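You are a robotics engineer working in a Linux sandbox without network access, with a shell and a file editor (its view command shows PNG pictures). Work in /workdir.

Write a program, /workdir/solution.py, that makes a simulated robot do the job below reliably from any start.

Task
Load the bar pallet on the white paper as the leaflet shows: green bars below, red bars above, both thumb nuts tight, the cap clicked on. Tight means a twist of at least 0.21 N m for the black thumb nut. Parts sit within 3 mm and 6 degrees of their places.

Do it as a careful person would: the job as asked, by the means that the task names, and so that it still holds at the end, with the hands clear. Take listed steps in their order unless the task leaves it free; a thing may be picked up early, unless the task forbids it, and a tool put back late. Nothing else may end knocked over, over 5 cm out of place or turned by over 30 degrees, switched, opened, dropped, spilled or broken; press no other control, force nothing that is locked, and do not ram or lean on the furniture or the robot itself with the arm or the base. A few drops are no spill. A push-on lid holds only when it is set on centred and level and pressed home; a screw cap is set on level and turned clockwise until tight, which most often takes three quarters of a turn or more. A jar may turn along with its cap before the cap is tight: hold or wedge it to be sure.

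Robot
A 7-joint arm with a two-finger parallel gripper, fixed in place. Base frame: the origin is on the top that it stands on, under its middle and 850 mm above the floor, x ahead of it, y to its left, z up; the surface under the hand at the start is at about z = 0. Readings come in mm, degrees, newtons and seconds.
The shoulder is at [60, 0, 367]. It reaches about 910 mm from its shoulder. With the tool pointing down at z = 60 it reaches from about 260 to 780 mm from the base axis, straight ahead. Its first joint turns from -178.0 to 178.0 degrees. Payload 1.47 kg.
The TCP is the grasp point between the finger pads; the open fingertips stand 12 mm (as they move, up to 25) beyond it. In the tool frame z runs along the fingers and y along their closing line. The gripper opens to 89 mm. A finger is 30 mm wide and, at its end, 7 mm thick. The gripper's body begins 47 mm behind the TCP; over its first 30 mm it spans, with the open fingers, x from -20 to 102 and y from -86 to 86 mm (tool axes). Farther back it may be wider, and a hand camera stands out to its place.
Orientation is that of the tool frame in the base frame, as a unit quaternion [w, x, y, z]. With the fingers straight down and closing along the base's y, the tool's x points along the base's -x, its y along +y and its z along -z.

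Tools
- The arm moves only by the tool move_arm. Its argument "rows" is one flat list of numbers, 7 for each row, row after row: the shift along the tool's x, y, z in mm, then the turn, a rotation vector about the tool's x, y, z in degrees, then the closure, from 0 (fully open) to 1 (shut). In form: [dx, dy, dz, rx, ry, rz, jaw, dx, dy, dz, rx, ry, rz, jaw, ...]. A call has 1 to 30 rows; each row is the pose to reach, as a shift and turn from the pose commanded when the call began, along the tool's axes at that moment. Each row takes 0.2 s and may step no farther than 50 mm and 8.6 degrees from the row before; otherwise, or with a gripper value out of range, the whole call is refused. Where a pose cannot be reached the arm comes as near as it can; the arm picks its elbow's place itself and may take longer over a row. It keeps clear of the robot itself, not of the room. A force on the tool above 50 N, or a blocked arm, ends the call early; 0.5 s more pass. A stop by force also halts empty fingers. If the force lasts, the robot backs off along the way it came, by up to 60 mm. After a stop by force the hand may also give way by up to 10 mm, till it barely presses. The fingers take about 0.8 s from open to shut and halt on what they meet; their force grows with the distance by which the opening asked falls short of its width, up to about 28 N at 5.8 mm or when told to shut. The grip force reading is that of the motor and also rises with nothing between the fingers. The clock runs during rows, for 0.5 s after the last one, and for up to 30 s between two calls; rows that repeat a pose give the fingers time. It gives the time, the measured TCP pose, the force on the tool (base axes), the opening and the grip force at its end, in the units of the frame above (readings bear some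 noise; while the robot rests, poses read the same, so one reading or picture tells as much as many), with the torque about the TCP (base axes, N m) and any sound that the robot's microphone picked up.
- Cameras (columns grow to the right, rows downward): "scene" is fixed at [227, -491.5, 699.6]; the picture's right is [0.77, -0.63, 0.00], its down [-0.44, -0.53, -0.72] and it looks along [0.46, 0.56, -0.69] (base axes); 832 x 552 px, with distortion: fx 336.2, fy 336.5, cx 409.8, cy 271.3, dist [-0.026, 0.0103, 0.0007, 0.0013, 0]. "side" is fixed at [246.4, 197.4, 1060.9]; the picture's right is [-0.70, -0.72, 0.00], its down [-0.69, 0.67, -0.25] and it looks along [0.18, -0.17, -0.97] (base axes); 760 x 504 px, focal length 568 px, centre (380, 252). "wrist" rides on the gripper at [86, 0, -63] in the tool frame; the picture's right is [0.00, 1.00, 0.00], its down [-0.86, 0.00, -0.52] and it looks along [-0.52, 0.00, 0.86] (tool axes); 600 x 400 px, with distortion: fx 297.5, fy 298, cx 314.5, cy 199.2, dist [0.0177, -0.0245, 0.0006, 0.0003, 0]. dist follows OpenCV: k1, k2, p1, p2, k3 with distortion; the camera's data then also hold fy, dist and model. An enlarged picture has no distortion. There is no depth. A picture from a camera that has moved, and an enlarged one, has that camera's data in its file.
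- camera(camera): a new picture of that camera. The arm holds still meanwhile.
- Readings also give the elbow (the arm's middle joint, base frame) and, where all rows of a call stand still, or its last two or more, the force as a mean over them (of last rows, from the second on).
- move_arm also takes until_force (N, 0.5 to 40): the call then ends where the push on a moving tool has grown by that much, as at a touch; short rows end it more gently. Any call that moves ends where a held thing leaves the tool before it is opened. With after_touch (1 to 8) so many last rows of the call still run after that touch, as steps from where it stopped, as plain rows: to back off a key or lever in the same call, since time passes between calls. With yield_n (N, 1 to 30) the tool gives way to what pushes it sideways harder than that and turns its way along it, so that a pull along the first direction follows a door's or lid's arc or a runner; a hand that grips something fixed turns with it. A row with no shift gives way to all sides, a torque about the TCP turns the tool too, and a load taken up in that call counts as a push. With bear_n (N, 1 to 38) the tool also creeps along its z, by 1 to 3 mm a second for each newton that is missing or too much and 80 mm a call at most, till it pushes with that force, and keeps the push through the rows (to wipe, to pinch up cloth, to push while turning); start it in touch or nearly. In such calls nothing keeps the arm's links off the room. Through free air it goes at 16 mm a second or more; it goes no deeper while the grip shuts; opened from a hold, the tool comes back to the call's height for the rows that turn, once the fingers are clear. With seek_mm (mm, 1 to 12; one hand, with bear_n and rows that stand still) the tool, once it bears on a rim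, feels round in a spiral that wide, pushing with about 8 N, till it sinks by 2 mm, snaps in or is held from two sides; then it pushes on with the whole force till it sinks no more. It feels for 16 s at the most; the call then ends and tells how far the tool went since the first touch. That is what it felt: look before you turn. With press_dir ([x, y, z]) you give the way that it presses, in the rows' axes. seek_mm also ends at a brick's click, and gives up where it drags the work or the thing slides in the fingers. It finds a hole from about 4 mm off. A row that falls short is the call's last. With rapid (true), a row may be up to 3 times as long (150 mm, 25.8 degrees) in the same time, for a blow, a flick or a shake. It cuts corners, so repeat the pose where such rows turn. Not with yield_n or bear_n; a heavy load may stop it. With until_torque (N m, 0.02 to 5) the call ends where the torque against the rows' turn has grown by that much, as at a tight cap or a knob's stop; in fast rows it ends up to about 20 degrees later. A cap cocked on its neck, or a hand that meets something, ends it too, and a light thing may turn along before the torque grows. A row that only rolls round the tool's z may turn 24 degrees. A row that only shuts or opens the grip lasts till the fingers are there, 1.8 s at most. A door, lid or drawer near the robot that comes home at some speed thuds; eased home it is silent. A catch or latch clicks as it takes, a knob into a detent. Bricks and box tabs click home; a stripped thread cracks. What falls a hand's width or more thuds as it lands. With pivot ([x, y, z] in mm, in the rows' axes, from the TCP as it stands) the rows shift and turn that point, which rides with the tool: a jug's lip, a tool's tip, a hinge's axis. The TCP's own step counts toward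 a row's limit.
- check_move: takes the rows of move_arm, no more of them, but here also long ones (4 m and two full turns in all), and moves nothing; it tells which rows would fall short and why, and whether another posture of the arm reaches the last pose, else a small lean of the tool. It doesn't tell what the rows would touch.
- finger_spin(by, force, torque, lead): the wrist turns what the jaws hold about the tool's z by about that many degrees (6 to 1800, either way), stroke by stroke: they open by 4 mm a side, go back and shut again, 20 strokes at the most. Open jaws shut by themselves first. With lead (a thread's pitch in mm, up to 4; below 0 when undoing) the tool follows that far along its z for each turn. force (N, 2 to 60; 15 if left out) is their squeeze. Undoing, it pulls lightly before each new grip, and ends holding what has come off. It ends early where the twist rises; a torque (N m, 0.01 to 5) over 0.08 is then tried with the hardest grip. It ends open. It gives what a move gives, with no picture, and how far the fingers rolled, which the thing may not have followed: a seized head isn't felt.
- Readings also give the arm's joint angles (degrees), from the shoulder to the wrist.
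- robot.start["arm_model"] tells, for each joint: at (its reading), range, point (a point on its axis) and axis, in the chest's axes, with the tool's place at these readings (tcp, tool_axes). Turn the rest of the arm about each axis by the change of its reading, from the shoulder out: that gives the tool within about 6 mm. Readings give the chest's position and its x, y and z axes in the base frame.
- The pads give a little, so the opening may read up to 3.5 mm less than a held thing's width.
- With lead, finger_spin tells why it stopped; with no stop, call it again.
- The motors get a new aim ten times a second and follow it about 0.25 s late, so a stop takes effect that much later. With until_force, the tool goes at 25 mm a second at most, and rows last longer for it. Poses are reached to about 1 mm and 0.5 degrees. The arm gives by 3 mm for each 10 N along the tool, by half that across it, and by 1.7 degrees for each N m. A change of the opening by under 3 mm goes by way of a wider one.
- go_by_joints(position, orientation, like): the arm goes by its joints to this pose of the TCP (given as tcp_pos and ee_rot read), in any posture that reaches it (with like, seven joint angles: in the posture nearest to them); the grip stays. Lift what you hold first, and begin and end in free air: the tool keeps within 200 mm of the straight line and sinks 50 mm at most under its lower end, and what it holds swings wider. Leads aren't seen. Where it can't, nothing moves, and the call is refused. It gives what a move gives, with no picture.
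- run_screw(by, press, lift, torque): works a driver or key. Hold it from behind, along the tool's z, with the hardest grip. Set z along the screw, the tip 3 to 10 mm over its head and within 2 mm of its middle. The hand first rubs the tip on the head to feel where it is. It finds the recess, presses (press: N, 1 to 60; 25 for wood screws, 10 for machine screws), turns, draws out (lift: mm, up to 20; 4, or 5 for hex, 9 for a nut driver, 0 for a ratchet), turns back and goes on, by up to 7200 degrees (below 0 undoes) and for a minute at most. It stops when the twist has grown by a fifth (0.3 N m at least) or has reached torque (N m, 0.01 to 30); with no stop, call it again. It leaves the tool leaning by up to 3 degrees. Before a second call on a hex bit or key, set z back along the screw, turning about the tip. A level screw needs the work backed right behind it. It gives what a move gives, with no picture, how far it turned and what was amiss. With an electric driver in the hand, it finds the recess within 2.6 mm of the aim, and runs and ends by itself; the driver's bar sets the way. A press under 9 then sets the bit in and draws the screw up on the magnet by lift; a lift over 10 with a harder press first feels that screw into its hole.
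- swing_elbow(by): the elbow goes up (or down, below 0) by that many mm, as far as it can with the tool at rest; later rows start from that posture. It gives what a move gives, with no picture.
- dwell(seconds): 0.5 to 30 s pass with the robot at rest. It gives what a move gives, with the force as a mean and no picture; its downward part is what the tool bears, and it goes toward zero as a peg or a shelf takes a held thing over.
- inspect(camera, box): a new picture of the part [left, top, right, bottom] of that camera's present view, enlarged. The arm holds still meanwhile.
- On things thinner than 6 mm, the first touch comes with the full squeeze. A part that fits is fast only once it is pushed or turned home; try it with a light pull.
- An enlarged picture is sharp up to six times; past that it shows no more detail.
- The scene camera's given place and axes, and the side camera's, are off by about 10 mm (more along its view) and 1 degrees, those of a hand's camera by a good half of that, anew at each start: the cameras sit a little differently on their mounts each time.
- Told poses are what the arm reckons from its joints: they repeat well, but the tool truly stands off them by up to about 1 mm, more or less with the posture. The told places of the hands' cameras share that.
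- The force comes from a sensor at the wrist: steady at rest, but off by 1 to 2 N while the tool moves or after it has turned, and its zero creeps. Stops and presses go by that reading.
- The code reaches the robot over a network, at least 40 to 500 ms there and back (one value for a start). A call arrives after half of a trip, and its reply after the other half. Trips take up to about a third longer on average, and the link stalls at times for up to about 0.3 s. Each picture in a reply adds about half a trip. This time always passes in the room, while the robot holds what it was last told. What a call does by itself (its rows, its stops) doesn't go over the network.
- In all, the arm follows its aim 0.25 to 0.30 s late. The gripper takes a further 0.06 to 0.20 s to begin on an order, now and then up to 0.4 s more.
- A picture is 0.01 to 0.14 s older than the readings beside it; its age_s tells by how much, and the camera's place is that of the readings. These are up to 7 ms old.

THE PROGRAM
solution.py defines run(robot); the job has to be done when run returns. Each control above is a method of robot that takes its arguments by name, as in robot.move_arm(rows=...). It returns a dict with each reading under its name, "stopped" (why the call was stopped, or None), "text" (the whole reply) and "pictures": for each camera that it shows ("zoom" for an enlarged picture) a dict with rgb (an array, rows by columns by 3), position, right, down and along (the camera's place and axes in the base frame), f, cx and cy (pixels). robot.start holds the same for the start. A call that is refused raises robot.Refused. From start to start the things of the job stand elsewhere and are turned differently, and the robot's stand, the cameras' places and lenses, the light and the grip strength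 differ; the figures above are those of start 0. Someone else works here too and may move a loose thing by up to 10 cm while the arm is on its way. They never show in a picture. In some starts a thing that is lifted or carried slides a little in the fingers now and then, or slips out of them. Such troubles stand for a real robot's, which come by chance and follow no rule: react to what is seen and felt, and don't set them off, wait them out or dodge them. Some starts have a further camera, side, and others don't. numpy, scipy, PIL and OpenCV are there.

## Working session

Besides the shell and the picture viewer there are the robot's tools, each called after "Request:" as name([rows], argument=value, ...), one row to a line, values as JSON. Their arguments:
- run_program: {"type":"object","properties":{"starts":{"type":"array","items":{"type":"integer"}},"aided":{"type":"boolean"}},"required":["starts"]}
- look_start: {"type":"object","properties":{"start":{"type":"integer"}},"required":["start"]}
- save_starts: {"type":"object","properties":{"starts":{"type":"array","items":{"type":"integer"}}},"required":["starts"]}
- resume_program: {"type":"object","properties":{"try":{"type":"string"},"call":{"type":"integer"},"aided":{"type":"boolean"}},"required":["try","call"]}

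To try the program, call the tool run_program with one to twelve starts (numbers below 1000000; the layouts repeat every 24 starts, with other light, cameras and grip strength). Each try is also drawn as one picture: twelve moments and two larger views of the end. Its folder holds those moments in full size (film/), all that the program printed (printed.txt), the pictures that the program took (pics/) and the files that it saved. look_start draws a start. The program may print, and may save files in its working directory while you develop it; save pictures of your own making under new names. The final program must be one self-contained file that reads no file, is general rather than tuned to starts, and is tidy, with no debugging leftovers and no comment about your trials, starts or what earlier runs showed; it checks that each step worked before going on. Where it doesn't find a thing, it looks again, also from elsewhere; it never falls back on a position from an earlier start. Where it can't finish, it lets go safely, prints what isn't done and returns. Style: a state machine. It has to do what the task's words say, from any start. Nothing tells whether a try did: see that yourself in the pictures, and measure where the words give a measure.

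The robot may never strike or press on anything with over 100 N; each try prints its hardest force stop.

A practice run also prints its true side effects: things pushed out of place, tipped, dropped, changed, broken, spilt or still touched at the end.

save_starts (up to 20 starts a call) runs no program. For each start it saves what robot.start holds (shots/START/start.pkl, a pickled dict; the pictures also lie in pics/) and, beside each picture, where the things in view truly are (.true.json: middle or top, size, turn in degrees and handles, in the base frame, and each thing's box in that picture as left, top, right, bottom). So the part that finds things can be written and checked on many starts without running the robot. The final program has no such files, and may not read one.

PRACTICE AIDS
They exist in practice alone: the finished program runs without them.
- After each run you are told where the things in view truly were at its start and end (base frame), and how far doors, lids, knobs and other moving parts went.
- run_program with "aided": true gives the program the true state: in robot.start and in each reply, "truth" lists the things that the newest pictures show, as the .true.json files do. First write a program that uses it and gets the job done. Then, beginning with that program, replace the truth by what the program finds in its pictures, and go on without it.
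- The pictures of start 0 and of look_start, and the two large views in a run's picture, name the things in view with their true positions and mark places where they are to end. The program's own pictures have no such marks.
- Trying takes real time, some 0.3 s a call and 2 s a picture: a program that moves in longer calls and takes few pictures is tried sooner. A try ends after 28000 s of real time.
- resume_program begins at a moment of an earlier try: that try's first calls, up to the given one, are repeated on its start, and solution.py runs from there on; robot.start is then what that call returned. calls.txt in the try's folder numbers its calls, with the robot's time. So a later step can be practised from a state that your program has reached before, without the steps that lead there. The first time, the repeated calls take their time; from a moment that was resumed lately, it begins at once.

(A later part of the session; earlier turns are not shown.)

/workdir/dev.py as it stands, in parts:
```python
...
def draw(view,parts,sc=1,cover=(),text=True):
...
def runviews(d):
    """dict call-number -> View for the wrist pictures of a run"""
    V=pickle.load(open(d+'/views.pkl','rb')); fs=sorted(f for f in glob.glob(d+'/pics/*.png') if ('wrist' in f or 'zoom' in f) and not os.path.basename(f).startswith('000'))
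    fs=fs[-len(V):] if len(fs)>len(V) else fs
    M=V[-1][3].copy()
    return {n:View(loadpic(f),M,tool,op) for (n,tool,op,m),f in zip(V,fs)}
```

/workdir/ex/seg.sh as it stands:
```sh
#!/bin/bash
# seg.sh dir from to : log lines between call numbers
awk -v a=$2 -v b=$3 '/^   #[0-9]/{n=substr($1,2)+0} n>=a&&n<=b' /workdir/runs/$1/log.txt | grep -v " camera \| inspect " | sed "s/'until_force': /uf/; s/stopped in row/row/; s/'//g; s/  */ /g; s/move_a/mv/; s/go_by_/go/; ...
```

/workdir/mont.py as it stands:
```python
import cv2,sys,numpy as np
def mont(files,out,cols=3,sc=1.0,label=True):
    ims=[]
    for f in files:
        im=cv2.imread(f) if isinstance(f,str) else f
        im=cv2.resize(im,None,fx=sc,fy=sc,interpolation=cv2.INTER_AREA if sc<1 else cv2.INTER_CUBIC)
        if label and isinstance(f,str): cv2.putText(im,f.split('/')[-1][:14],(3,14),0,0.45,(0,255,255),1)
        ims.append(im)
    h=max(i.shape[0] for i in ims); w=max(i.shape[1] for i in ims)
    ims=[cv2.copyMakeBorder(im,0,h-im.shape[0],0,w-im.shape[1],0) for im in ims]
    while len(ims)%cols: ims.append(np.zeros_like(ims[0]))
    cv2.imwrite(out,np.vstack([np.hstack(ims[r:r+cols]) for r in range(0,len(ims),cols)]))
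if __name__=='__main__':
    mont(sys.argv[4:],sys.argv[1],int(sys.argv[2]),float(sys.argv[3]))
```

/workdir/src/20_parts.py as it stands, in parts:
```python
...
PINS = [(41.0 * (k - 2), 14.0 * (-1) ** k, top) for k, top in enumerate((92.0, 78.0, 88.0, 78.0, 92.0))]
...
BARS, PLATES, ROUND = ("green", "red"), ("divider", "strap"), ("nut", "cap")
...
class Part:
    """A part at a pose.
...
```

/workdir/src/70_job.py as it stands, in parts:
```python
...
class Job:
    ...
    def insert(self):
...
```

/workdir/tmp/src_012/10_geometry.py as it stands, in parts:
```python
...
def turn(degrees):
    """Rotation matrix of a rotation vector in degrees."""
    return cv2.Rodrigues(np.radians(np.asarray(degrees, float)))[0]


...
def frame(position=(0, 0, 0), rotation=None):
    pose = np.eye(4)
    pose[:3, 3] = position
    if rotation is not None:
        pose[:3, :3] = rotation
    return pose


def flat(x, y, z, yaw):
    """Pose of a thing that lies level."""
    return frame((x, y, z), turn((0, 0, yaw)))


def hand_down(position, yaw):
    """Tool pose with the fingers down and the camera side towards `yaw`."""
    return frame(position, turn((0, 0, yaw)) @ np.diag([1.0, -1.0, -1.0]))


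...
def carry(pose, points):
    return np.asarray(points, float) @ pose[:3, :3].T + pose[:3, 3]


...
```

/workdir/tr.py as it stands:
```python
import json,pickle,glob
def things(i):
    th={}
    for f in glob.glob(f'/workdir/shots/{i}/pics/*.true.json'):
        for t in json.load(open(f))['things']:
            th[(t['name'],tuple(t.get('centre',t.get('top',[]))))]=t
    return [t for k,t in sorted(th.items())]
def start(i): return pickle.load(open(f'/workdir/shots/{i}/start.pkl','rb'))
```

```bash
cd /workdir && cat > ex/ins.sh <<'E'
#!/bin/bash
# one line per align/insert/check
awk '/^   #[0-9]/{n=substr($1,2)+0} /^ALIGN/{printf "\n#%d %s",n,$2} /^  held/{$1="";printf " H%s",$0} /^  pallet/{$1="";$2=($2=="True")?"":"NOT";printf " P%s",$0} /^  pin/{printf " pin%s",$2} /seek_mm/{s=$0; sub(/.*first touch.: /,"",s); printf " SEEK%s",s} /on pin/{printf " ON %s",$3} /^SURVEY|^SET_DOWN|^TIGHTEN/{printf " %s",$1}' /workdir/runs/$1/log.txt | sed 's/  */ /g; s/ t0\.[0-9]//g; s/\[ /[/g; s/ \]/]/g' | cut -c1-${2:-230}; echo
E
chmod +x ex/ins.sh; ex/ins.sh 016_start4
```

```text
 SURVEY
#39 green H [-13.6 -0.1 25.5 -0. -0.2 -0.3] 0.91 P [217.6 452.5 -0.7] y90.1 0.88 pin1 P [217.6 453.1 -0.7] y90.2 0.88 ON 0.3
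#59 green H [16.3 -0.5 23.4 -0. -0.1 -0.] 0.64 P [217.6 452.9 -0.6] y90.2 0.87 pin2 SEEK[1.9, -0.4, -77.4]} P [217.5 450.8 -0.6] y90.3 0.87 ON 0.4
#82 green H [15.1 0.3 24.1 0. -0.1 -0.1] 0.86 P [217.1 450.8 -0.6] y90.2 0.85 pin3 P [218.3 451.1 -0.6] y89.9 0.87 ON -0.0
#105 green H [13.8 -0.5 25.7 -0. -0.2 -0.3] 0.87 P [218.5 451.8 -0.6] y90.0 0.9 pin0 SEEK[2.0, 2.4, -63.3]}
#117 green H [14. -0.5 25.7 -0. -0.3 -0.2] 0.87 P [218.8 453.2 -0.5] y89.4 0.9 pin0 SEEK[0.8, 1.6, -62.9]} P [218.9 455.2 -0.5] y89.4 0.89 ON 0.3
#140 green H [24.7 -0.5 21.9 0. 8. -0.3] 0.72 P [219.5 453.9 -0.5] y89.9 0.92 pin4
#151 green H [24.4 -0.5 21.8 0. 8. -0.4] 0.71 P [218.7 452.6 -0.5] y90.7 0.86 pin4 SEEK[1.7, 1.1, -79.3]} P [219.2 452.6 -0.5] y90.1 0.86 ON 0.6
#174 divider H [0.1 -0.7 22.1 0.1 -14.1 -0.3] 0.78 P [219. 453.1 -0.5] y90.2 0.77 pin2 P [219.6 453.8 -0.5] y90.1 0.89 ON 1.0
#196 red SURVEY
#234 red H [-14.3 -0.3 25.4 -0. -0.2 -0.2] 0.87 P [219.6 452.9 -0.7] y90.1 0.9 pin1 P [219.5 453.3 -0.7] y90.2 0.87 ON 0.7
#256 red H [13.3 -0.5 29.5 -0. -0.1 -0.2] 0.84 P [219.1 453.6 -0.7] y90.1 0.89 pin0 SEEK[1.0, -0.4, -30.5]} P [218.8 452.9 -0.7] y90.6 0.62 ON None SURVEY
#316 red H [15.2 -0.5 22.7 -0.7 -4.1 -0.6] 0.81 P [218.8 459.6 -0.6] y90.6 0.9
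#320 red H [15.9 -0.6 22.4 -0.7 -4.2 -0.5] 0.83 P [219. 458.9 -0.6] y90.7 0.91 pin4 SEEK[-2.8, 0.8, 0.0]} P [217.9 460. -0.6] y92.4 0.92 ON 0.2
#345 red H [14.7 -0.7 24. 0. -0.3 -0.2] 0.77 P [217.3 460.3 -0.6] y92.4 0.88 pin0 SEEK[0.8, -1.1, -5.4]} SEEK[-0.1, 1.3, 0.2]}
#360 red H [14.7 -0.7 24. 0. -0.6 -0.2] 0.75 P [223.2 458.9 -0.6] y88.3 0.87
#363 red H [14.6 -0.5 24.1 0. -0.7 -0.2] 0.75 P [223.1 458.8 -0.6] y88.3 0.86 pin0 SEEK[2.6, 0.3, -21.4]} SEEK[0.1, 1.4, 0.1]}
#376 red H [14.6 -0.7 24.1 0. -0.9 -0.2] 0.74 P [225.3 411. -0.6] y83.1 0.5
#379 red H [12.9 -0.3 24.9 0.1 -0.8 -0.3] 0.9 P [230.6 457.6 -0.6] y83.1 0.82
#383 red H [14.3 -0.7 24.7 0.1 -1. -0.2] 0.77 P [230.8 457.6 -0.6] y83.1 0.89 pin0 SEEK[0.1, -1.7, 0.2]} SEEK[0.9, 1.2, 0.2]}
#397 red H [14.6 -0.9 24.2 0. -1.1 -0.2] 0.7 P NOT [230.8 457.6 -0.6] y83.1 0.89 P NOT [230.8 457.6 -0.6] y83.1 0.89
#404 red H [14.6 -0.7 24.2 0. -1.2 -0.3] 0.68 P NOT [230.8 457.6 -0.6] y83.1 0.89 P NOT [230.8 457.6 -0.6] y83.1 0.89
#412 red H [14.4 -0.6 24.2 0. -1.3 -0.2] 0.69 P NOT [230.8 457.6 -0.6] y83.1 0.89 P NOT [230.8 457.6 -0.6] y83.1 0.89
#420 red H [14.4 -0.8 24.2 0. -1.4 -0.3] 0.68 P NOT [230.8 457.6 -0.6] y83.1 0.89 P NOT [230.8 457.6 -0.6] y83.1 0.89
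#428 red H [14.2 -0.3 24.4 0. -1.4 -0.2] 0.66 P NOT [230.8 457.6 -0.6] y83.1 0.89 P NOT [230.8 457.6 -0.6] y83.1 0.89
#436 red H [14.2 -0.7 24.5 0. -1.5 -0.2] 0.66 P NOT [230.8 457.6 -0.6] y83.1 0.89 P NOT [230.8 457.6 -0.6] y83.1 0.89
#444 red H [14.1 -0.7 24.3 0. -1.5 -0.2] 0.67 P NOT [230.8 457.6 -0.6] y83.1 0.89 P NOT [230.8 457.6 -0.6] y83.1 0.89
#452 red H [14.1 -0.8 24.5 -0. -1.5 -0.2] 0.69 P NOT [230.8 457.6 -0.6] y83.1 0.89 P NOT [230.8 457.6 -0.6] y83.1 0.89 SET_DOWN H [15.2 -0.2 24.7 0. -1.6 -0.1] 0.71
```

```bash
cd /workdir && ex/seg.sh 016_start4 256 272 170; echo; ex/seg.sh 016_start11 28 56 190; python3 -c "
import json,glob
f=sorted(glob.glob('shots/0/pics/*wrist*true.json'))[0]; d=json.load(open(f)); print(d[:1] if isinstance(d,list) else {k:(v[:1] if isinstance(v,list) else v) for k,v in d.items()})"
```

```text
 #256 428s mv [449.1 -35.6 165.4] F [ 0.2 0.4 -1.9] o 24.8 
ALIGN red
 #257 429s go [400.4 60.5 200.6] F [ 0.9 -0.1 -1.7] o 24.8 [ 6 -12 5 152 1 39 139] 
 #258 431s go [306.2 219.4 183.6] F [ 1.9 0.2 -1.2] o 24.8 [ 37 -12 5 156 1 36 105] 
 #259 433s go [205.2 370.7 165.9] F [ 2.4 0.1 -1.4] o 24.8 [ 68 3 1 143 0 33 68] 
 #260 434s mv [205.3 370.9 146.3] F [ 2.4 0.2 -1.7] o 24.8 
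 held [13.3 -0.5 29.5 -0. -0.1 -0.2] 0.84
 pallet True [219.1 453.6 -0.7] y90.1 t0.1 0.89
 pin 0 goal [205.8 371.1 86.3] y-0.1 t0.2
INSERT red
 #263 436s mv [205.9 371.5 139.1] F [ 2.6 0.2 -1. ] o 24.8 
 #264 438s mv [206.5 371.2 117.6] F [-0.4 -0.8 0. ] o 24.8 {uf7} STOP row 7: touch
 #265 439s mv [206.4 371.2 117.3] F [ 0.2 -0.5 0.7] o 24.8 {uf13} STOP row 3: touch
 #266 446s mv [207.3 371. 87. ] F [ 0.4 -0.1 -1.8] o 24.8 {bear_n: 6, seek_mm: 2} STOP row 5: it sank and bears again, or is held from two sides; {the tool went since the
 #267 447s mv [207.7 371.5 88.4] F [ 0.2 -0.2 -1.1] o 24.8 
 #268 449s mv [206.9 374.5 86.4] F [0.5 0.5 8.1] o 24.8 {uf13} 
CHECK red
 #269 451s mv [206.8 374.8 86.4] F [ 0.1 0. -0.4] o 32.4 
 #270 453s mv [206.4 371.9 159.8] F [ 0.1 -0.2 -0.4] o 32.4 
 pallet True [218.8 452.9 -0.7] y90.6 t0.1 0.62
 on pin None None
SURVEY red

 #28 45s go [578. 47. 380.6] F [-0.1 0.2 -0.1] o 88.8 [ 3 8 3 98 0 73 -90] 
 mount [-7.6, -0.5, -6.8, -0.2, 0.7, -0.8] pallet ([478.9 172.9 -3. ] y45.8 t0.0, (0.92), 395)
 cap [527.5 -3.9 5.4] y-0.0 t0.5 1.0 0.53
 green [ 176.6 -236.2 12.2] y91.2 t0.5 0.99 0.6
 strap [ 615. -118.5 15.5] y45.7 t0.2 0.98 0.55
 red [403.6 -77.8 12.3] y137.8 t0.7 0.97 0.5
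 green [341.6 49. 12.7] y138.1 t0.7 0.97 0.55
 green [273.2 -23.9 12.6] y137.1 t0.5 0.96 0.51
 red [438.1 -41.3 12.4] y135.8 t0.4 0.96 0.54
 nut [590. 69.2 4.4] y0.0 t0.3 0.96 0.67
 nut [645.9 151.3 4.5] y0.0 t0.5 0.95 0.65
 red [ 453.3 -247.5 18. ] y-163.5 t0.6 0.95 0.56
 divider [805.2 76. 15.5] y45.6 t0.2 0.95 0.7
 green [306.6 13. 11. ] y136.0 t0.4 0.95 0.5
 red [ 287.6 -201.4 13.6] y135.8 t0.4 0.68 0.46
 green [225.8 -74.6 15.4] y135.1 t0.5 0.65 0.36
 red [ 322.5 -164.1 15.2] y139.0 t0.8 0.6 0.44
 green [240.9 -60. 14.7] y134.9 t0.2 0.6 0.37
CHOOSE 
 target green [341.6 49. 12.7] y138.1 t0.7 0.97 tool [331.3 58.1 38.3] y138.1 t0.7 cpu 0.4
APPROACH green
 #32 58s go [332.2 56.9 164.6] F [-0.3 0.1 -0.3] o 88.8 [ 14 -19 -2 167 0 32 -127] 
 target green [334.1 34.1 12.1] y139.0 t0.5 0.7 tool [323.6 43.1 37.6] y139.0 t0.5 cpu 0.7
PICK green
 #35 62s mv [324.3 42.4 164.9] F [-0.5 0. -0.1] o 38.0 
 #36 63s mv [323.5 43. 79.6] F [-0.4 0.3 0. ] o 38.0 
 #38 66s mv [324.1 43.2 52.6] F [0. 0.3 0.2] o 38.0 {uf7} STOP row 8: touch
 #39 66s mv [324.2 43.1 52.8] F [0.1 0.2 0. ] o 38.0 
 #40 68s mv [323.2 41.7 165. ] F [ 0.2 0. -0.1] o 38.0 
APPROACH green
 #41 69s go [324.6 42.2 164.9] F [-0.2 0.2 -0.2] o 38.0 [ 10 -21 -2 169 0 33 -130] 
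 target green [333.4 33.8 12.4] y137.9 t0.4 0.95 tool [323.1 43. 37.9] y137.9 t0.4 cpu 0.5
PICK green
 #44 72s mv [323.4 42.7 80.1] F [-0.1 0.1 -0.1] o 38.0 
 #46 75s mv [323.6 43.4 52.7] F [ 0.3 -0.1 0.5] o 38.0 {uf7} STOP row 8: touch
 #47 76s mv [323.6 43.5 52.6] F [0. 0.1 0.7] o 38.0 
 #48 77s mv [323.2 42.3 165. ] F [ 0. -0.2 0. ] o 38.0 
APPROACH green
 #49 78s go [323.6 42.3 164.9] F [-0.1 -0.2 0.1] o 38.0 [ 9 -21 0 169 1 33 -130] 
 #52 81s go [350. 8.8 200. ] F [0. 0. 0.] o 38.0 [ 4 -23 -3 163 -1 40 -129] 
 #53 86s go [349.7 8.9 199.7] F [-0.3 -0.2 0. ] o 38.0 [ 0 -23 1 163 1 40 50] 
 #54 87s go [323.4 42.6 164.7] F [-0.2 -0.2 -0.2] o 38.0 [ 8 -21 1 169 1 33 50] 
 target green [333.2 34.1 12.2] y138.0 t0.4 0.91 tool [323. 43.4 37.7] y-42.0 t0.4 cpu 0.6
PICK green
 #55 88s mv [322.3 43.3 79.4] F [-0.5 -0.1 -0.1] o 38.0 
{'time_s': 0.0, 'things': [{'name': 'green anodised bar', 'centre': [335.0, 33.0, 17.0], 'size': [25.0, 105.0, 25.0], 'yaw': -134.0, 'tilt': 0, 'foot_top_z': [4.0, 29.0], 'box': [239, -20, 303, 30]}]}
```

```bash
cd /workdir && ex/ins.sh 016_start23 200 | tail -9; n=$(awk '/^   #[0-9]/{n=substr($1,2)+0} /^INSERT nut/{print n; exit}' runs/016_start23/log.txt); ex/seg.sh 016_start23 $n $((n+38)) 260 | sed 's/ F \[/ F[/'
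```

```text
#283 red H [13.8 -0.6 25.7 -0. 0. 0.1] 0.85 P [221.4 448.5 -1.2] y90.6 0.91 pin2 P [221.4 448.5 -1.2] y90.6 0.91 ON 0.3
#305 red H [7.2 0.2 27.2 -0. -0.2 -0.] 0.76 P [220.9 448.3 -1.2] y90.5 0.61 pin4 SEEK[0.7, -2.8, -30.6]} P [222.5 445.8 -1.2] y90.0 0.83 ON 0.1
#331 strap H [-0.1 -0.7 19.6 -0. 0.2 0.] 0.9 P [221.9 446.4 -1.2] y90.4 0.78 pin2 P [222.1 445.8 -1.2] y89.9 0.69 ON 0.3
#354 nut H (array([0.5, -0.3, 22.6]), [0.001, -0.0, -1.0]) 0.98 P [221.6 446.5 -1.2] y90.6 0.87 pin0 SEEK[2.4, 0.4, -0.2]} TIGHTEN P [228.1 445.9 -1.2] y87.5 0.84 ON 9.1 P [227.7 445.7 -1.2] y87.8 0.8
#447 nut SURVEY
#501 nut SURVEY
#556 nut SURVEY
#609 nut

 held (array([ 0.5, -0.3, 22.6]), [0.001, -0.0, -1.0]) 0.98
 pallet True [221.6 446.5 -1.2] y90.6 t0.1 0.87
 pin 0 goal [209.1 364.5 107.5] y146.6 t0.1
INSERT nut
 #360 604s mv [209.5 364.5 127.5] F[-0.3 -0.1 -0.1] o 30.7 
 #361 606s mv [209.1 364.4 120.1] F[-0.1 0.3 0. ] o 30.7 {uf4} STOP row 6: touch
 #362 623s mv [210.9 364.6 115.7] F[4.4 3.6 4.9] o 30.7 {bear_n: 6, seek_mm: 4} {the tool went since the first touch: [2.4, 0.4, -0.2]}
 #363 624s mv [210. 364. 115.6] F[3.4 3.6 2.1] o 30.7 
 #364 625s mv [210.4 364.4 115.6] F[0.8 0.7 0. ] o 30.7 {uf4} STOP row 2: touch
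TIGHTEN nut
 #365 627s mv [210.1 364.1 115.3] F[-0.4 -0.1 -0.3] o 44.8 
 #366 628s mv [210.2 364.2 115.3] F[-0.2 0. -0.1] o 44.8 
 #367 628s mv [210.2 364.1 115.3] F[-0.3 0.2 0.1] o 44.8 
 #368 629s mv [210.1 363.8 140.3] F[ 0.1 -0.4 0.1] o 44.8 
 #369 631s go [208.5 364.2 140.9] F[ 0. -0.4 0.2] o 44.8 [ 69 7 -1 145 0 28 -81] 
 pallet True [228.1 445.9 -1.2] y87.5 t0.1 0.84
 on pin 9.1 ((0.98), [-0.1, 0.0])
 #373 634s mv [210.5 365. 115. ] F[-0.2 0.1 0.1] o 44.8 {uf7} 
 #374 702s finger [210.8 363.4 110.9] F[-0.2 0. -0.2] o 46.6 {by: 1500, force: 15, torque: 0.2, lead: 1.5} [121 20 -50 143 34 28 175] {fingers rolled: 1180.0, strokes: 7}
 #375 703s mv [210.9 363.3 110.8] F[-0.3 0.2 -0.1] o 45.5 
 #376 705s mv [210.5 363.5 111.3] F[ 0.3 0. -0.4] o 45.5 
 #377 707s mv [210.9 363.2 111. ] F[0.2 0.6 0. ] o 45.5 
 #378 708s mv [210.3 362.8 135.7] F[-0.3 0.3 -0.3] o 45.5 
 #379 710s go [210.3 364.7 137.5] F[-0.3 0.4 -0.4] o 45.5 [ 66 8 2 145 -1 28 -80] 
 pallet True [227.7 445.7 -1.2] y87.8 t0.1 0.82
 on pin 4.5 ((0.98), [0.0, 0.7])
 #383 714s mv [210.5 364.1 109.2] F[ 0. -0.1 -0.3] o 45.5 {uf7} 
 #384 785s finger [210.7 363. 105.6] F[ 0.6 0. -0.1] o 46.2 {by: 1467, force: 15, torque: 0.2, lead: 1.5} [ 78 13 -10 145 5 22 28] STOP the twist at the wrist rose to the torque asked for {fingers rolled: 1003.0, strokes: 8}
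 #385 799s finger [209.1 364.2 105.1] F[0.2 0. 0.1] o 45.5 {by: 12, force: 15, torque: 0.37} [ 80 13 -11 145 6 22 42] STOP the twist at the wrist rose to the torque asked for {fingers rolled: 1.0, strokes: 2}
 #386 800s mv [209.1 364.2 105.1] F[ 0.4 0.2 -0.1] o 45.5 
 #387 801s mv [209.4 364.2 104.8] F[ 0.5 -0.1 0.2] o 45.5 
 #388 803s mv [209.3 363.8 105.1] F[0.3 0.2 0.1] o 45.5 
 #389 804s mv [208.9 364.3 130.1] F[0.3 0.1 0. ] o 45.5 
 #390 805s go [210.8 364.8 133.7] F[-0.2 0. -0.2] o 45.5 [ 65 8 3 145 -1 27 -79] 
 pallet True [252.8 454.9 -1.2] y72.2 t0.1 0.64
 on pin None None
 #394 809s mv [210.7 364.7 133.4] F[0. 0. 0.] o 41.4 
 #395 810s mv [210.2 363.8 165.8] F[ 0.4 -0.2 0.2] o 41.4 
SURVEY nut
 #396 811s mv [210.4 364.5 165.1] F[ 0.2 -0.6 -0.1] o 88.4 
 #397 813s go [324. 198.2 380.2] F[ 0.2 -0.2 0. ] o 88.4 [ 37 -29 0 136 0 73 -90] 
```

```bash
cd /workdir && cat > ex/tig.sh <<'E'
#!/bin/bash
for d in "$@"; do echo "== $d"; awk '/^TIGHTEN/{t=1;printf "  T:"} /^CHECK|^SURVEY|^FINISH/{if(t)print ""; t=0} t&&/^  pallet/{match($0,/y-?[0-9.]+/); printf " %s",substr($0,RSTART,RLENGTH)} t&&/on pin/{printf "(%s)",$3} t&&/finger/{s=$0; match(s,/.torque.: [0-9.]+/); q=substr(s,RSTART+10,RLENGTH-10); match(s,/rolled.: [-0-9.]+/); r=substr(s,RSTART+9,RLENGTH-11); match(s,/strokes.: [0-9]+/); k=substr(s,RSTART+10,RLENGTH-10); printf " [%s:%s/%s%s]",q,r,k,(s~/asked for/)?"T":(s~/STOP/)?"?":""}' $d/log.txt; done
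E
chmod +x ex/tig.sh; ex/tig.sh runs/014_start{2,3,5,9,15,17} runs/016_start{0,7,10,13,14,18,19,20,22,23}; cat ex/nuttest.py
```

```text
== runs/014_start2
  T: y90.6(9.5) [0.32:1130/7] y90.9(4.3) [0.32:1052/8T] y89.9(-0.1)
  T: y90.1(8.9) [0.32:1170/7] y90.2(4.0) [0.32:1015/8T] y89.0(-0.1)
== runs/014_start3
  T: y88.6(9.0) [0.32:1180/7] y88.6(4.1) [0.32:960/7T] y88.6(0.1)
  T: y88.7(9.5) [0.32:1050/7] y88.8(5.1) [0.32:1060/7] y88.8(0.8) [0.32:87/4T] y88.9(0.4)
== runs/014_start5
  T: y45.6(9.3) [0.32:1170/7] y45.7(4.9) [0.32:1023/9T] y42.2(0.5)
  T: y42.8(8.9) [0.32:1140/7] y42.4(4.7) [0.32:1080/8T] y36.8(0.2)
== runs/014_start9
  T: y1.3(8.8) [0.32:1170/7] y1.3(3.5) [0.32:1015/8T] y1.2(-0.7)
  T: y1.4(8.8) [0.32:1180/7] y1.6(4.1) [0.32:960/7T] y1.5(-0.0)
== runs/014_start15
  T: y89.8(9.2) [0.32:1140/7] y89.7(4.4) [0.32:1038/8T] y87.3(0.3)
  T: y83.0(9.3) [0.32:470/8] y82.3(6.9) [0.32:560/7] y82.0(4.9) [0.32:650/7] y82.3(2.2) [0.32:481/7T] y81.0(0.1)
== runs/014_start17
  T: y90.0(8.4) [0.32:1170/7] y89.9(4.0) [0.32:1039/8T] y90.0(-0.4)
  T: y90.6(9.6) [0.32:1130/7] y90.6(4.4) [0.32:1130/7] y90.7(-0.0) [0.32:11/2T] y90.8(-0.4)
== runs/016_start0
  T: y46.5(9.1) [0.2:1140/7] y46.6(4.4) [0.2:1029/8T] [0.37:12/1] [0.35:1/2T] y45.5(0.1)
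  T: y45.0(8.6) [0.2:1170/7] y45.0(3.9) [0.2:1018/8T] [0.37:1/2T] y45.2(-0.3)
== runs/016_start7
  T: y90.2(9.8) [0.2:1130/7] y90.2(4.5) [0.2:1053/8T] [0.37:12/2] [0.35:12/1] [0.32:1/2T] y87.7(0.5)
  T: y86.9(9.0) [0.2:1170/7] y86.9(4.4) [0.2:993/8T] [0.37:12/1] [0.35:1/2T] y85.7(0.3)
== runs/016_start10
  T: y-4.4(6.9) [0.2:1170/7] y-4.4(2.5) [0.2:1002/7] y-4.3(-1.5) [0.2:2/2T] [0.37:12/1] [0.35:0/2T] y-5.2(-1.8)
  T: y-4.9(7.3) [0.2:1180/7] y-5.2(2.4) [0.2:987/6] y-5.1(-1.4) [0.2:1/2T] [0.37:0/2T] y-7.7(-1.6)
== runs/016_start13
  T: y91.3(8.5) [0.2:1180/7] y91.0(3.8) [0.2:1003/8T] [0.37:1/2T] y91.7(0.4)
  T: y90.8(9.0) [0.2:1171/7] y90.5(4.0) [0.2:995/8T] [0.37:1/2T] y89.6(0.1)
== runs/016_start14
  T: y44.5(9.4) [0.2:1130/7] y44.5(4.2) [0.2:1039/8T] [0.37:1/2T] y43.2(0.2)
== runs/016_start18
  T: y90.1(8.7) [0.2:1140/7] y89.7(4.3) [0.2:859/7T] [0.37:12/1] [0.35:12/1] [0.32:1/2T] y88.9(0.9)
  T: y88.9(9.3) [0.2:590/7] y88.8(7.2) [0.2:700/8] y89.0(4.0) [0.2:640/7] y89.0(1.6) [0.2:236/5T] [0.37:12/1] [0.35:1/2T] y88.5(0.7)
== runs/016_start19
  T: y48.9(8.5) [0.2:1170/7] y48.9(3.7) [0.2:993/8T] [0.37:0/2T] y49.2(-0.3)
  T: y49.4(9.1) [0.2:1180/7] y49.3(4.1) [0.2:950/7T] [0.37:1/2T] y49.7(-0.5)
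== runs/016_start20
  T: y89.7(8.6) [0.2:1180/7] y90.4(3.9) [0.2:1026/8T] [0.37:12/1] [0.35:12/1] [0.32:1/2T] y84.4(-0.1)
  T: y83.6(8.8) [0.2:1170/7] y83.6(4.0) [0.2:992/8T] [0.37:0/2T] y81.9(-0.1)
== runs/016_start22
  T: y0.7(8.9) [0.2:1180/7] y1.3(3.9) [0.2:1002/8T] [0.37:0/2T] y-0.0(-0.1)
  T: y7.6(9.7) [0.2:1170/7] y7.5(4.4) [0.2:993/8T] [0.37:12/1] [0.35:1/2T] y7.6(0.0)
== runs/016_start23
  T: y87.5(9.1) [0.2:1180/7] y87.8(4.5) [0.2:1003/8T] [0.37:1/2T] y72.2(None)
_finish=Job.finish
def _finish2(self):
    arm=self.arm
    if self.bench.next_step()[0] is None:
        L('NUTTEST')
        for pin,seq in ((0,[(-25,t) for t in (0.12,0.18,0.24,0.3,0.36)]),(4,[(60,t) for t in (0.42,0.55,0.7,0.9)])):
            seat=self.bench.seat('nut',pin)[:3,3]; g=hand_down(seat+20.5*UP,self.chain.bearing(seat)+(60 if pin else 0))
            arm.grip(45); self.go(shifted(g,60*UP)); arm.move(g,step=5,until_force=7)
            for by,t in seq:
                arm.call('finger_spin',by=by,force=15,torque=t); L('    ',arm.reading['text'][:200].replace('\n','|'),arm.reading['torque'])
            arm.aim=arm.pose; arm.set_opening(46); arm.shift(60*UP)
    return _finish(self)
Job.finish=_finish2
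```

```bash
cd /workdir && cat dev.py ex/v1.py ex/mkres.py; ls runs/016_start4/pics | head -5; ls runs/016_start4 | head -30 | tr '\n' ' '
```

```text
import glob,json,pickle,sys,os,time
import numpy as np, cv2
from mont import mont
from tr import things,start
for _f in sorted(glob.glob('/workdir/src/*.py')): exec(compile(open(_f).read(),_f,'exec'))
np.set_printoptions(suppress=True,precision=2,linewidth=170)
def loadpic(f):
    p=json.load(open(f.replace('.png','.json'))); p['rgb']=cv2.imread(f)[...,::-1]; return p
def draw(view,parts,sc=1,cover=(),text=True):
    im=cv2.resize(np.clip(view.rgb,0,255).astype(np.uint8)[...,::-1].copy(),None,fx=sc,fy=sc,interpolation=cv2.INTER_CUBIC)
    H=view.heights(cover)
    for part in parts:
        pts,px,n,c=outline(SHAPE[part.kind],part.pose,view,H)
        if len(px)==0: continue
        o,cl=find_edges(view,px,n,c,2.0)
        for p,nn,oo,k in zip(px,n,o,cl):
            q=((p+.5)*sc-.5); cv2.circle(im,(int(round(q[0])),int(round(q[1]))),0 if sc<1.5 else 1,(255,255,0) if abs(oo)<1.0 and k>.2 else (255,0,255),-1)
        if text:
            q=px.min(0)*sc; cv2.putText(im,'%s%d'%(part.kind[0],part.share*100),(int(q[0]),int(q[1])+8),0,.4,(0,255,255),1)
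    return im
KN={'green':'green anodised bar','red':'red anodised bar','nut':'black thumb nut','cap':'blue cap','strap':'white strap','divider':'yellow divider','pallet':'bar pallet'}
def truth(i,kind):
    T=things(i%24); r=[np.array(t['centre']) for t in T if t['name']==KN[kind]]
    if kind=='pallet' and not r:
        d=[t for t in T if t['name']=='yellow divider'][0]; r=[carry(flat(*d['centre'][:2],0,d['yaw']),[163,-295,0])]
    return r
def runviews(d):
    """dict call-number -> View for the wrist pictures of a run"""
    V=pickle.load(open(d+'/views.pkl','rb')); fs=sorted(f for f in glob.glob(d+'/pics/*.png') if ('wrist' in f or 'zoom' in f) and not os.path.basename(f).startswith('000'))
    fs=fs[-len(V):] if len(fs)>len(V) else fs
    M=V[-1][3].copy()
    return {n:View(loadpic(f),M,tool,op) for (n,tool,op,m),f in zip(V,fs)}
import sys; sys.path.insert(0,'/workdir')
from dev import *
def bench_of(d,n):
    S=pickle.load(open(f'{d}/state{n}.pkl','rb')); b=Bench(Chain(start(int(d.split('start')[1])%24)))
    for k,v in S['bench'].items():
        if k=='loose': b.loose=[Part(a,p) for a,p,s in v]
        elif k=='pallet': b.pallet=Part(v[0],v[1])
        else: setattr(b,k,v)
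    return b
if __name__=='__main__':
    ims=[]
    for d,n,st in (('runs/011_start2',286,271),('runs/011_start2',302,271)):
        V=runviews(d); b=bench_of(d,st); v=V[n]
        strap=Part('strap',v.tool@frame((0,-.6,19.8),np.diag([1,-1,-1.])))
        cover=b.cover()+[strap.corners]
        p=fit('pallet',b.pallet.pose,[v],(6,6,.1,.05,.05,3),5,cover=cover); print(p.middle,p.share)
        ims.append(draw(v,[p],1.5,cover))
    mont(ims,'tmp/a.png',2)
import sys,pickle,base64
run,n,state=sys.argv[1:4]
S=pickle.load(open(f'/workdir/runs/{run}/state{n}.pkl','rb')); st=pickle.load(open(f"/workdir/shots/{int(run.split('start')[1])%24}/start.pkl",'rb'))
open('/workdir/tmp/resume.py','w').write(f'''
import base64 as _b64
_S=_pk.loads(_b64.b64decode({base64.b64encode(pickle.dumps(S))!r}))
_MODEL={dict(arm_model=st['arm_model'],**{'chest position':list(st['chest position'])})!r}
def _resume(self):
    self.arm.mount[:]=_S['mount']; b=self.bench
    for k,v in _S['bench'].items():
        if k=='loose': b.loose=[Part(a,p) for a,p,s in v]
        elif k=='pallet': b.pallet=Part(v[0],v[1])
        else: setattr(b,k,v)
    self.arm.set_opening(self.arm.opening)
    state=State.{state}
    while state is not State.END:
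        self.tries[state]+=1
        if self.tries[state]>(4 if state is State.SURVEY else 14): state=State.FINISH
        state=getattr(self,state.name.lower())()
Job.run=_resume
_chain=Chain.__init__
Chain.__init__=lambda s,st:_chain(s,st if 'arm_model' in st else _MODEL)
''')
000_scene.json
000_scene.png
000_side.json
000_side.png
000_wrist.json
calls.txt film film.png log.txt pics printed.txt solution.py state130.pkl state163.pkl state187.pkl state245.pkl state272.pkl state334.pkl state50.pkl state72.pkl state94.pkl views.pkl 
```

```bash
cd /workdir && cat > ex/data.py <<'E'
import sys,re; sys.path.insert(0,'/workdir')
from dev import *
def nums(s): return [float(x) for x in re.findall(r'-?\d+\.?\d*',s)]
def parse(d):
    """events of a run: pallet looks with context"""
    ev=[]; seated=[]; state=None; kind=None; n=0; cam=0; held=None; pin=None; epoch=0; seek=0; goal=None; last=None
    for l in open(d+'/log.txt'):
        m=re.match(r'   #(\d+) (.*)',l)
        if m:
            n=int(m[1])
            if 'camera' in l and 'inspect' not in l: cam=n
            if 'seek_mm' in l: seek+=1
            mm=re.search(r'(move_a|go_by_) \[(.*?)\]',l)
            if mm and state=='INSERT': last=nums(mm[2])
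            continue
        m=re.match(r'([A-Z_]+) (\w*)',l)
        if m:
            if state=='CHECK' and m[1]=='CHOOSE': seated=seated+[(kind,pin)]
            state=m[1]; kind=m[2] or kind
            if state in('INSERT','TIGHTEN','PRESS'): epoch+=1
            if state=='ALIGN': seek=0
            continue
        if l.startswith('  held'): held=nums(l)
        if l.startswith('  pin'): v=nums(l); pin=int(v[0]); goal=v[1:]; ev[-1].update(pin=pin,goal=goal)
        if l.startswith('  pallet True'):
            v=nums(l); ev.append(dict(run=d,n=cam,state=state,kind=kind,pose=flat(*v[:4]),share=v[-1],seated=seated,held=held,pin=pin if state!='ALIGN' else None,epoch=epoch,seek=seek,last=last))
    return ev
RUNS=['runs/014_start%d'%i for i in (2,3,5,9,15,17)]+['runs/016_start%d'%i for i in (0,4,7,10,13,14,18,19,20,22,23)]
if __name__=='__main__':
    rows=[]
    for d in RUNS:
        ev=parse(d); V={n:t for n,t,o,m in pickle.load(open(d+'/views.pkl','rb'))}
        for a,b in zip(ev,ev[1:]):
            if a['state']=='ALIGN' and a['pin'] is not None and b['epoch']==a['epoch']+1 and a['kind'] in BARS:
                p=np.r_[PINS[a['pin']][:2],0]; push=carry(b['pose'],p)-carry(a['pose'],p); T=V[a['n']]
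                inward=-np.sign(p[0])*push@a['pose'][:3,0]
                rows.append((a['kind']=='red',a['pin'],b['seek']>0,*(push@T[:3,:3])[:2],inward,a['held'][0],a['held'][1],a['held'][2],a['held'][6],b['last'][2]-a['goal'][2],RUNS.index(d)))
    R=np.array(rows); print(len(R),'seek',R[:,2].mean())
    for red in (0,1):
        for pin in range(5):
            r=R[(R[:,0]==red)&(R[:,1]==pin)]; q=r[r[:,2]==0]
            print(red,pin,len(r),'seek %.2f'%r[:,2].mean(),'push tool xy mean',q[:,3:5].mean(0),'sd',q[:,3:5].std(0),'inward %.2f'%q[:,5].mean())
    for k,d in enumerate(RUNS):
        r=R[R[:,11]==k]; q=r[r[:,2]==0]; print(d[5:],'seek %.2f'%r[:,2].mean(),q[:,3:5].mean(0),q[:,3:5].std(0),'held y %.2f'%r[:,7].mean(),'dz %.1f %.1f'%(q[:,10].mean(),q[:,10].std()))
    for lo,hi in((0,.7),(.7,.8),(.8,.86),(.86,1)):
        r=R[(R[:,9]>=lo)&(R[:,9]<hi)]; print(lo,len(r),r[:,2].mean())
E
python3 ex/data.py
```

```text
181 seek 0.19337016574585636
0 0 19 seek 0.26 push tool xy mean [-0.22 -0.25] sd [0.29 0.57] inward 0.25
0 1 17 seek 0.12 push tool xy mean [-0.23 -0.37] sd [0.44 0.55] inward 0.46
0 2 17 seek 0.12 push tool xy mean [-0.06 -0.23] sd [0.26 0.78] inward 0.00
0 3 17 seek 0.00 push tool xy mean [-0.48  0.14] sd [0.73 0.42] inward 0.25
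0 4 22 seek 0.45 push tool xy mean [-0.06  0.28] sd [0.77 0.55] inward 0.27
1 0 19 seek 0.42 push tool xy mean [-0.46  3.92] sd [ 1.29 13.33] inward -3.93
1 1 17 seek 0.06 push tool xy mean [-0.1  -0.05] sd [0.31 0.23] inward 0.08
1 2 16 seek 0.00 push tool xy mean [-0.01  0.  ] sd [0.13 0.2 ] inward 0.00
1 3 16 seek 0.00 push tool xy mean [-0.16 -0.02] sd [0.22 0.18] inward 0.00
1 4 21 seek 0.33 push tool xy mean [-0.42  0.16] sd [0.76 0.53] inward 0.16
014_start2 seek 0.20 [-0.11 -0.03] [0.19 0.23] held y 0.10 dz 0.0 0.2
014_start3 seek 0.17 [-0.02 -0.17] [0.79 0.52] held y -0.26 dz 19.3 38.1
014_start5 seek 0.20 [-0.24 -0.05] [0.52 0.23] held y -0.40 dz 0.4 0.4
014_start9 seek 0.20 [-0.01 -0.05] [0.21 0.18] held y -0.30 dz 0.5 0.3
014_start15 seek 0.00 [ 0.07 -0.06] [0.13 0.3 ] held y 0.59 dz 0.6 0.8
014_start17 seek 0.20 [-0.11  0.03] [0.07 0.15] held y -0.26 dz 0.2 0.1
016_start0 seek 0.30 [-0.24 -0.04] [0.09 0.11] held y -0.52 dz 0.6 0.4
016_start4 seek 0.42 [-1.19  6.52] [ 1.52 16.16] held y -0.41 dz 46.2 41.3
016_start7 seek 0.20 [-0.04 -0.5 ] [0.13 0.76] held y 0.56 dz 0.6 0.4
016_start10 seek 0.14 [-0.09 -0.04] [0.29 0.76] held y -0.31 dz 28.7 43.3
016_start13 seek 0.20 [-0.24 -0.1 ] [0.28 0.18] held y 0.48 dz 0.0 0.4
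016_start14 seek 0.20 [-0.32 -0.12] [0.61 0.54] held y -0.34 dz 0.4 0.6
016_start18 seek 0.20 [-0.11 -0.26] [0.24 0.38] held y 0.10 dz 1.3 0.9
016_start19 seek 0.15 [-0.71  0.3 ] [0.76 0.63] held y -0.61 dz 17.6 28.3
016_start20 seek 0.10 [-0.03  0.04] [0.23 0.22] held y -0.58 dz 0.5 1.1
016_start22 seek 0.10 [-0.02  0.02] [0.23 0.63] held y -0.43 dz 0.3 0.4
016_start23 seek 0.30 [-0.47 -0.06] [0.73 0.39] held y -0.50 dz 0.8 1.0
0 21 0.5714285714285714
0.7 46 0.10869565217391304
0.8 43 0.23255813953488372
0.86 71 0.11267605633802817
```

```bash
cd /workdir && for d in runs/014_start{2,3,5,9,15,17} runs/016_start{0,7,10,13,14,18,19,20,22,23}; do awk -v d=$(basename $d) '/^ALIGN/{k=$2} /^  held/{h=$0; sub(/  held /,"",h)} /^  pallet/{ps=$NF} /^  pin/{p=$2} /seek_mm/{s=$0; sub(/.*first touch.: /,"",s); print k,p,s,d,h,ps}' $d/log.txt; done | sed 's/  */ /g; s/array//; s/_start/_/' | sort | cut -c1-120
```

```text
cap 2 [0.1, 2.4, -10.6], 'heard': 'snap'} 014_3 (([ 1.9, -0.9, 22.9]), [-0.0, 0.0, -1.0]) 1.0 0.76
green 0 [-0.4, 0.0, -63.5]} 016_10 [16.3 -0.7 23.8 -0. -0. 0. ] 0.67 0.71
green 0 [-0.4, 0.4, -0.3]} 014_2 [13.2 0.2 26.2 -2.2 0.4 -0.1] 0.89 0.84
green 0 [0.1, -0.6, -17.6]} 014_17 [14.9 -0.3 25.1 -0. -0.2 -0.1] 0.82 0.88
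green 0 [0.2, 0.4, -63.3]} 016_18 [15.2 0.1 25.5 0. 0. -0. ] 0.62 0.86
green 0 [1.3, -2.0, 0.0]} 016_10 [14.6 -0.3 25.3 -0. -0. 0.1] 0.7 0.72
green 1 [-2.3, -1.2, -67.1]} 016_7 [16. -0.6 24.5 -0. -0.1 0.4] 0.66 0.86
green 1 [3.5, -2.5, -0.1]} 016_23 [36.8 0.4 18.4 0. 7.9 0.1] 0.61 0.82
green 2 [0.1, -0.7, -75.9]} 016_0 [16.5 -0.2 24. 0. -0.1 0.2] 0.52 0.88
green 4 #131 285s move_a [206.1 334.7 48.7] F [ 0.1 0.2 -0.3] o 24.7 {'bear_n': 6, 'seek_mm': 4} 014_3 [15.5 -0.2 23.2 -
green 4 [-0.4, -0.8, -45.7]} 016_7 [24.3 0.7 21. 0. 7.8 0.1] 0.69 0.77
green 4 [-0.5, 2.2, -19.2]} 014_9 [23.8 -0.4 22. 0. 7.8 0. ] 0.72 0.8
green 4 [-0.8, 2.0, -4.7]} 016_14 [11.6 -0.2 28.9 0. -0.2 0.2] 0.81 0.88
green 4 [-1.1, -0.6, -64.1]} 014_3 [13.4 -0.5 25.5 -0.2 -0.5 -0.1] 0.71 0.84
green 4 [-4.4, -0.1, -63.7]} 016_0 [-22.7 0.6 21.4 0. -8. 0.1] 0.82 0.83
green 4 [-4.6, 2.3, -0.1]} 016_13 [14.5 0.6 25.2 0. -0.1 -0.1] 0.72 0.9
green 4 [0.5, -0.7, -79.6]} 016_18 [25.3 0.1 20.3 0. 7.9 -0. ] 0.66 0.81
green 4 [1.1, 1.6, -0.1]} 014_3 [12.9 -0.5 26.7 -0.2 -0.4 -0.3] 0.71 0.86
green 4 [1.8, -2.1, -17.2]} 014_5 [15.6 -0.6 24. -0. -0. 0.2] 0.67 0.89
green 4 [2.1, -0.3, -63.7]} 016_20 [16.2 -1. 24.3 -0. 0.1 -0.2] 0.65 0.86
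nut 0 [1.7, 0.9, -0.5]} 014_2 (([-0.3, -0.6, 23.3]), [0.0, -0.001, -1.0]) 0.98 0.8
nut 0 [2.4, 0.4, -0.2]} 016_23 (([ 0.5, -0.3, 22.6]), [0.001, -0.0, -1.0]) 0.98 0.87
nut 0 [2.8, 2.8, -4.2]} 014_15 (([-1.2, -0.7, 22.9]), [0.0, 0.001, -1.0]) 0.99 0.73
nut 4 [-0.5, 1.6, -5.0]} 016_0 (([-0.7, 0.5, 22.6]), [0.0, -0.0, -1.0]) 0.98 0.87
nut 4 [-1.5, 2.4, -0.2]} 016_22 (([-1.5, 0.1, 22.3]), [0.001, 0.0, -1.0]) 0.99 0.84
red 0 [-0.3, -0.7, -30.6]} 016_23 [13.7 -0.7 24.6 -0. -0.1 -0.2] 0.83 0.86
red 0 [-0.4, -0.6, -30.7]} 016_0 [16.7 -0.6 24.9 -0. -0.1 -0. ] 0.85 0.86
red 0 [-2.3, 0.1, -34.4]} 014_3 [12.5 -0.2 27.3 1.1 -2.7 0.3] 0.88 0.87
red 0 [0.0, -0.8, -30.6]} 016_19 [15.6 -0.8 24.5 0. -0.2 -0.1] 0.87 0.87
red 0 [0.4, -1.1, -30.8]} 014_17 [13.8 -0.3 25.6 0. -0.2 -0.2] 0.85 0.89
red 0 [0.6, 1.4, 0.0]} 016_10 [14.6 -0.3 25. -0. 0. -0.1] 0.85 0.85
red 0 [0.8, -1.2, -12.8]} 014_2 [14.1 0.2 25.2 0. -0.1 -0.2] 0.86 0.85
red 1 [-0.1, 0.4, -32.0]} 014_9 [16.1 0.1 24. -0. -0. -0.1] 0.82 0.83
red 4 [-0.1, -1.1, -30.6]} 016_14 [13.4 -0.5 24.6 -0. -0.2 -0.1] 0.88 0.86
red 4 [-0.4, -1.0, -13.0]} 016_19 [14.9 -0.8 23.8 -0.1 7.9 -0.1] 0.73 0.64
red 4 [-2.0, 3.2, 0.2]} 016_22 [-13.2 -0.1 26.4 -0. 2. 0.1] 0.86 0.91
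red 4 [0.1, -0.4, -30.7]} 016_19 [15.2 -0.5 23.6 -0. 8. 0. ] 0.74 0.6
red 4 [0.1, 0.2, 0.0]} 016_19 [15.1 -0.4 23.4 -0.1 8. -0.1] 0.75 0.64
red 4 [0.3, 1.1, -18.0]} 014_5 [-12.4 0.5 26. 0. -0. 0.1] 0.87 0.85
red 4 [0.7, -2.8, -30.6]} 016_23 [ 7.2 0.2 27.2 -0. -0.2 -0. ] 0.76 0.61
red 4 [0.8, 0.2, -30.7]} 016_13 [17.1 0.5 24.7 0. -0. 0.2] 0.65 0.92
red 4 [1.0, -1.0, -15.9]} 016_19 [15.2 -0.5 23.6 -0. 8. 0. ] 0.74 0.6
red 4 [1.6, -1.3, -46.7]} 016_19 [15.1 -0.4 23.7 -0.1 8. -0. ] 0.73 0.64
```

```bash
cd /workdir && cat > ex/h2.py <<'E'
import sys; sys.path.insert(0,'/workdir'); sys.path.insert(0,'/workdir/ex')
from data import *
ims=[]
for d in ('runs/016_start0','runs/016_start4','runs/016_start20','runs/016_start14'):
    V=runviews(d); ev=[e for e in parse(d) if e['state']=='ALIGN' and e['kind'] in BARS]
    e=min(ev,key=lambda e:e['held'][6]) if '14' not in d[8:] else max(ev,key=lambda e:e['held'][2]); h=e['held']; v=V[e['n']]
    H=frame(h[:3],turn(h[3:6]))@hand_down((0,0,0),0 if h[0]<0 else 180)
    print(d,e['n'],h); im=draw(v,[Part(e['kind'],v.tool@H)],2.2,text=False); ims.append(im[:,260:1120])
mont(ims,'tmp/a.png',2)
E
python3 ex/h2.py; cat mont.py
```

```text
runs/016_start0 84 [16.5, -0.2, 24.0, 0.0, -0.1, 0.2, 0.52]
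runs/016_start4 63 [16.3, -0.5, 23.4, -0.0, -0.1, -0.0, 0.64]
runs/016_start20 152 [16.2, -1.0, 24.3, -0.0, 0.1, -0.2, 0.65]
runs/016_start14 161 [11.6, -0.2, 28.9, 0.0, -0.2, 0.2, 0.81]
import cv2,sys,numpy as np
def mont(files,out,cols=3,sc=1.0,label=True):
    ims=[]
    for f in files:
        im=cv2.imread(f) if isinstance(f,str) else f
        im=cv2.resize(im,None,fx=sc,fy=sc,interpolation=cv2.INTER_AREA if sc<1 else cv2.INTER_CUBIC)
        if label and isinstance(f,str): cv2.putText(im,f.split('/')[-1][:14],(3,14),0,0.45,(0,255,255),1)
        ims.append(im)
    h=max(i.shape[0] for i in ims); w=max(i.shape[1] for i in ims)
    ims=[cv2.copyMakeBorder(im,0,h-im.shape[0],0,w-im.shape[1],0) for im in ims]
    while len(ims)%cols: ims.append(np.zeros_like(ims[0]))
    cv2.imwrite(out,np.vstack([np.hstack(ims[r:r+cols]) for r in range(0,len(ims),cols)]))
if __name__=='__main__':
    mont(sys.argv[4:],sys.argv[1],int(sys.argv[2]),float(sys.argv[3]))
```

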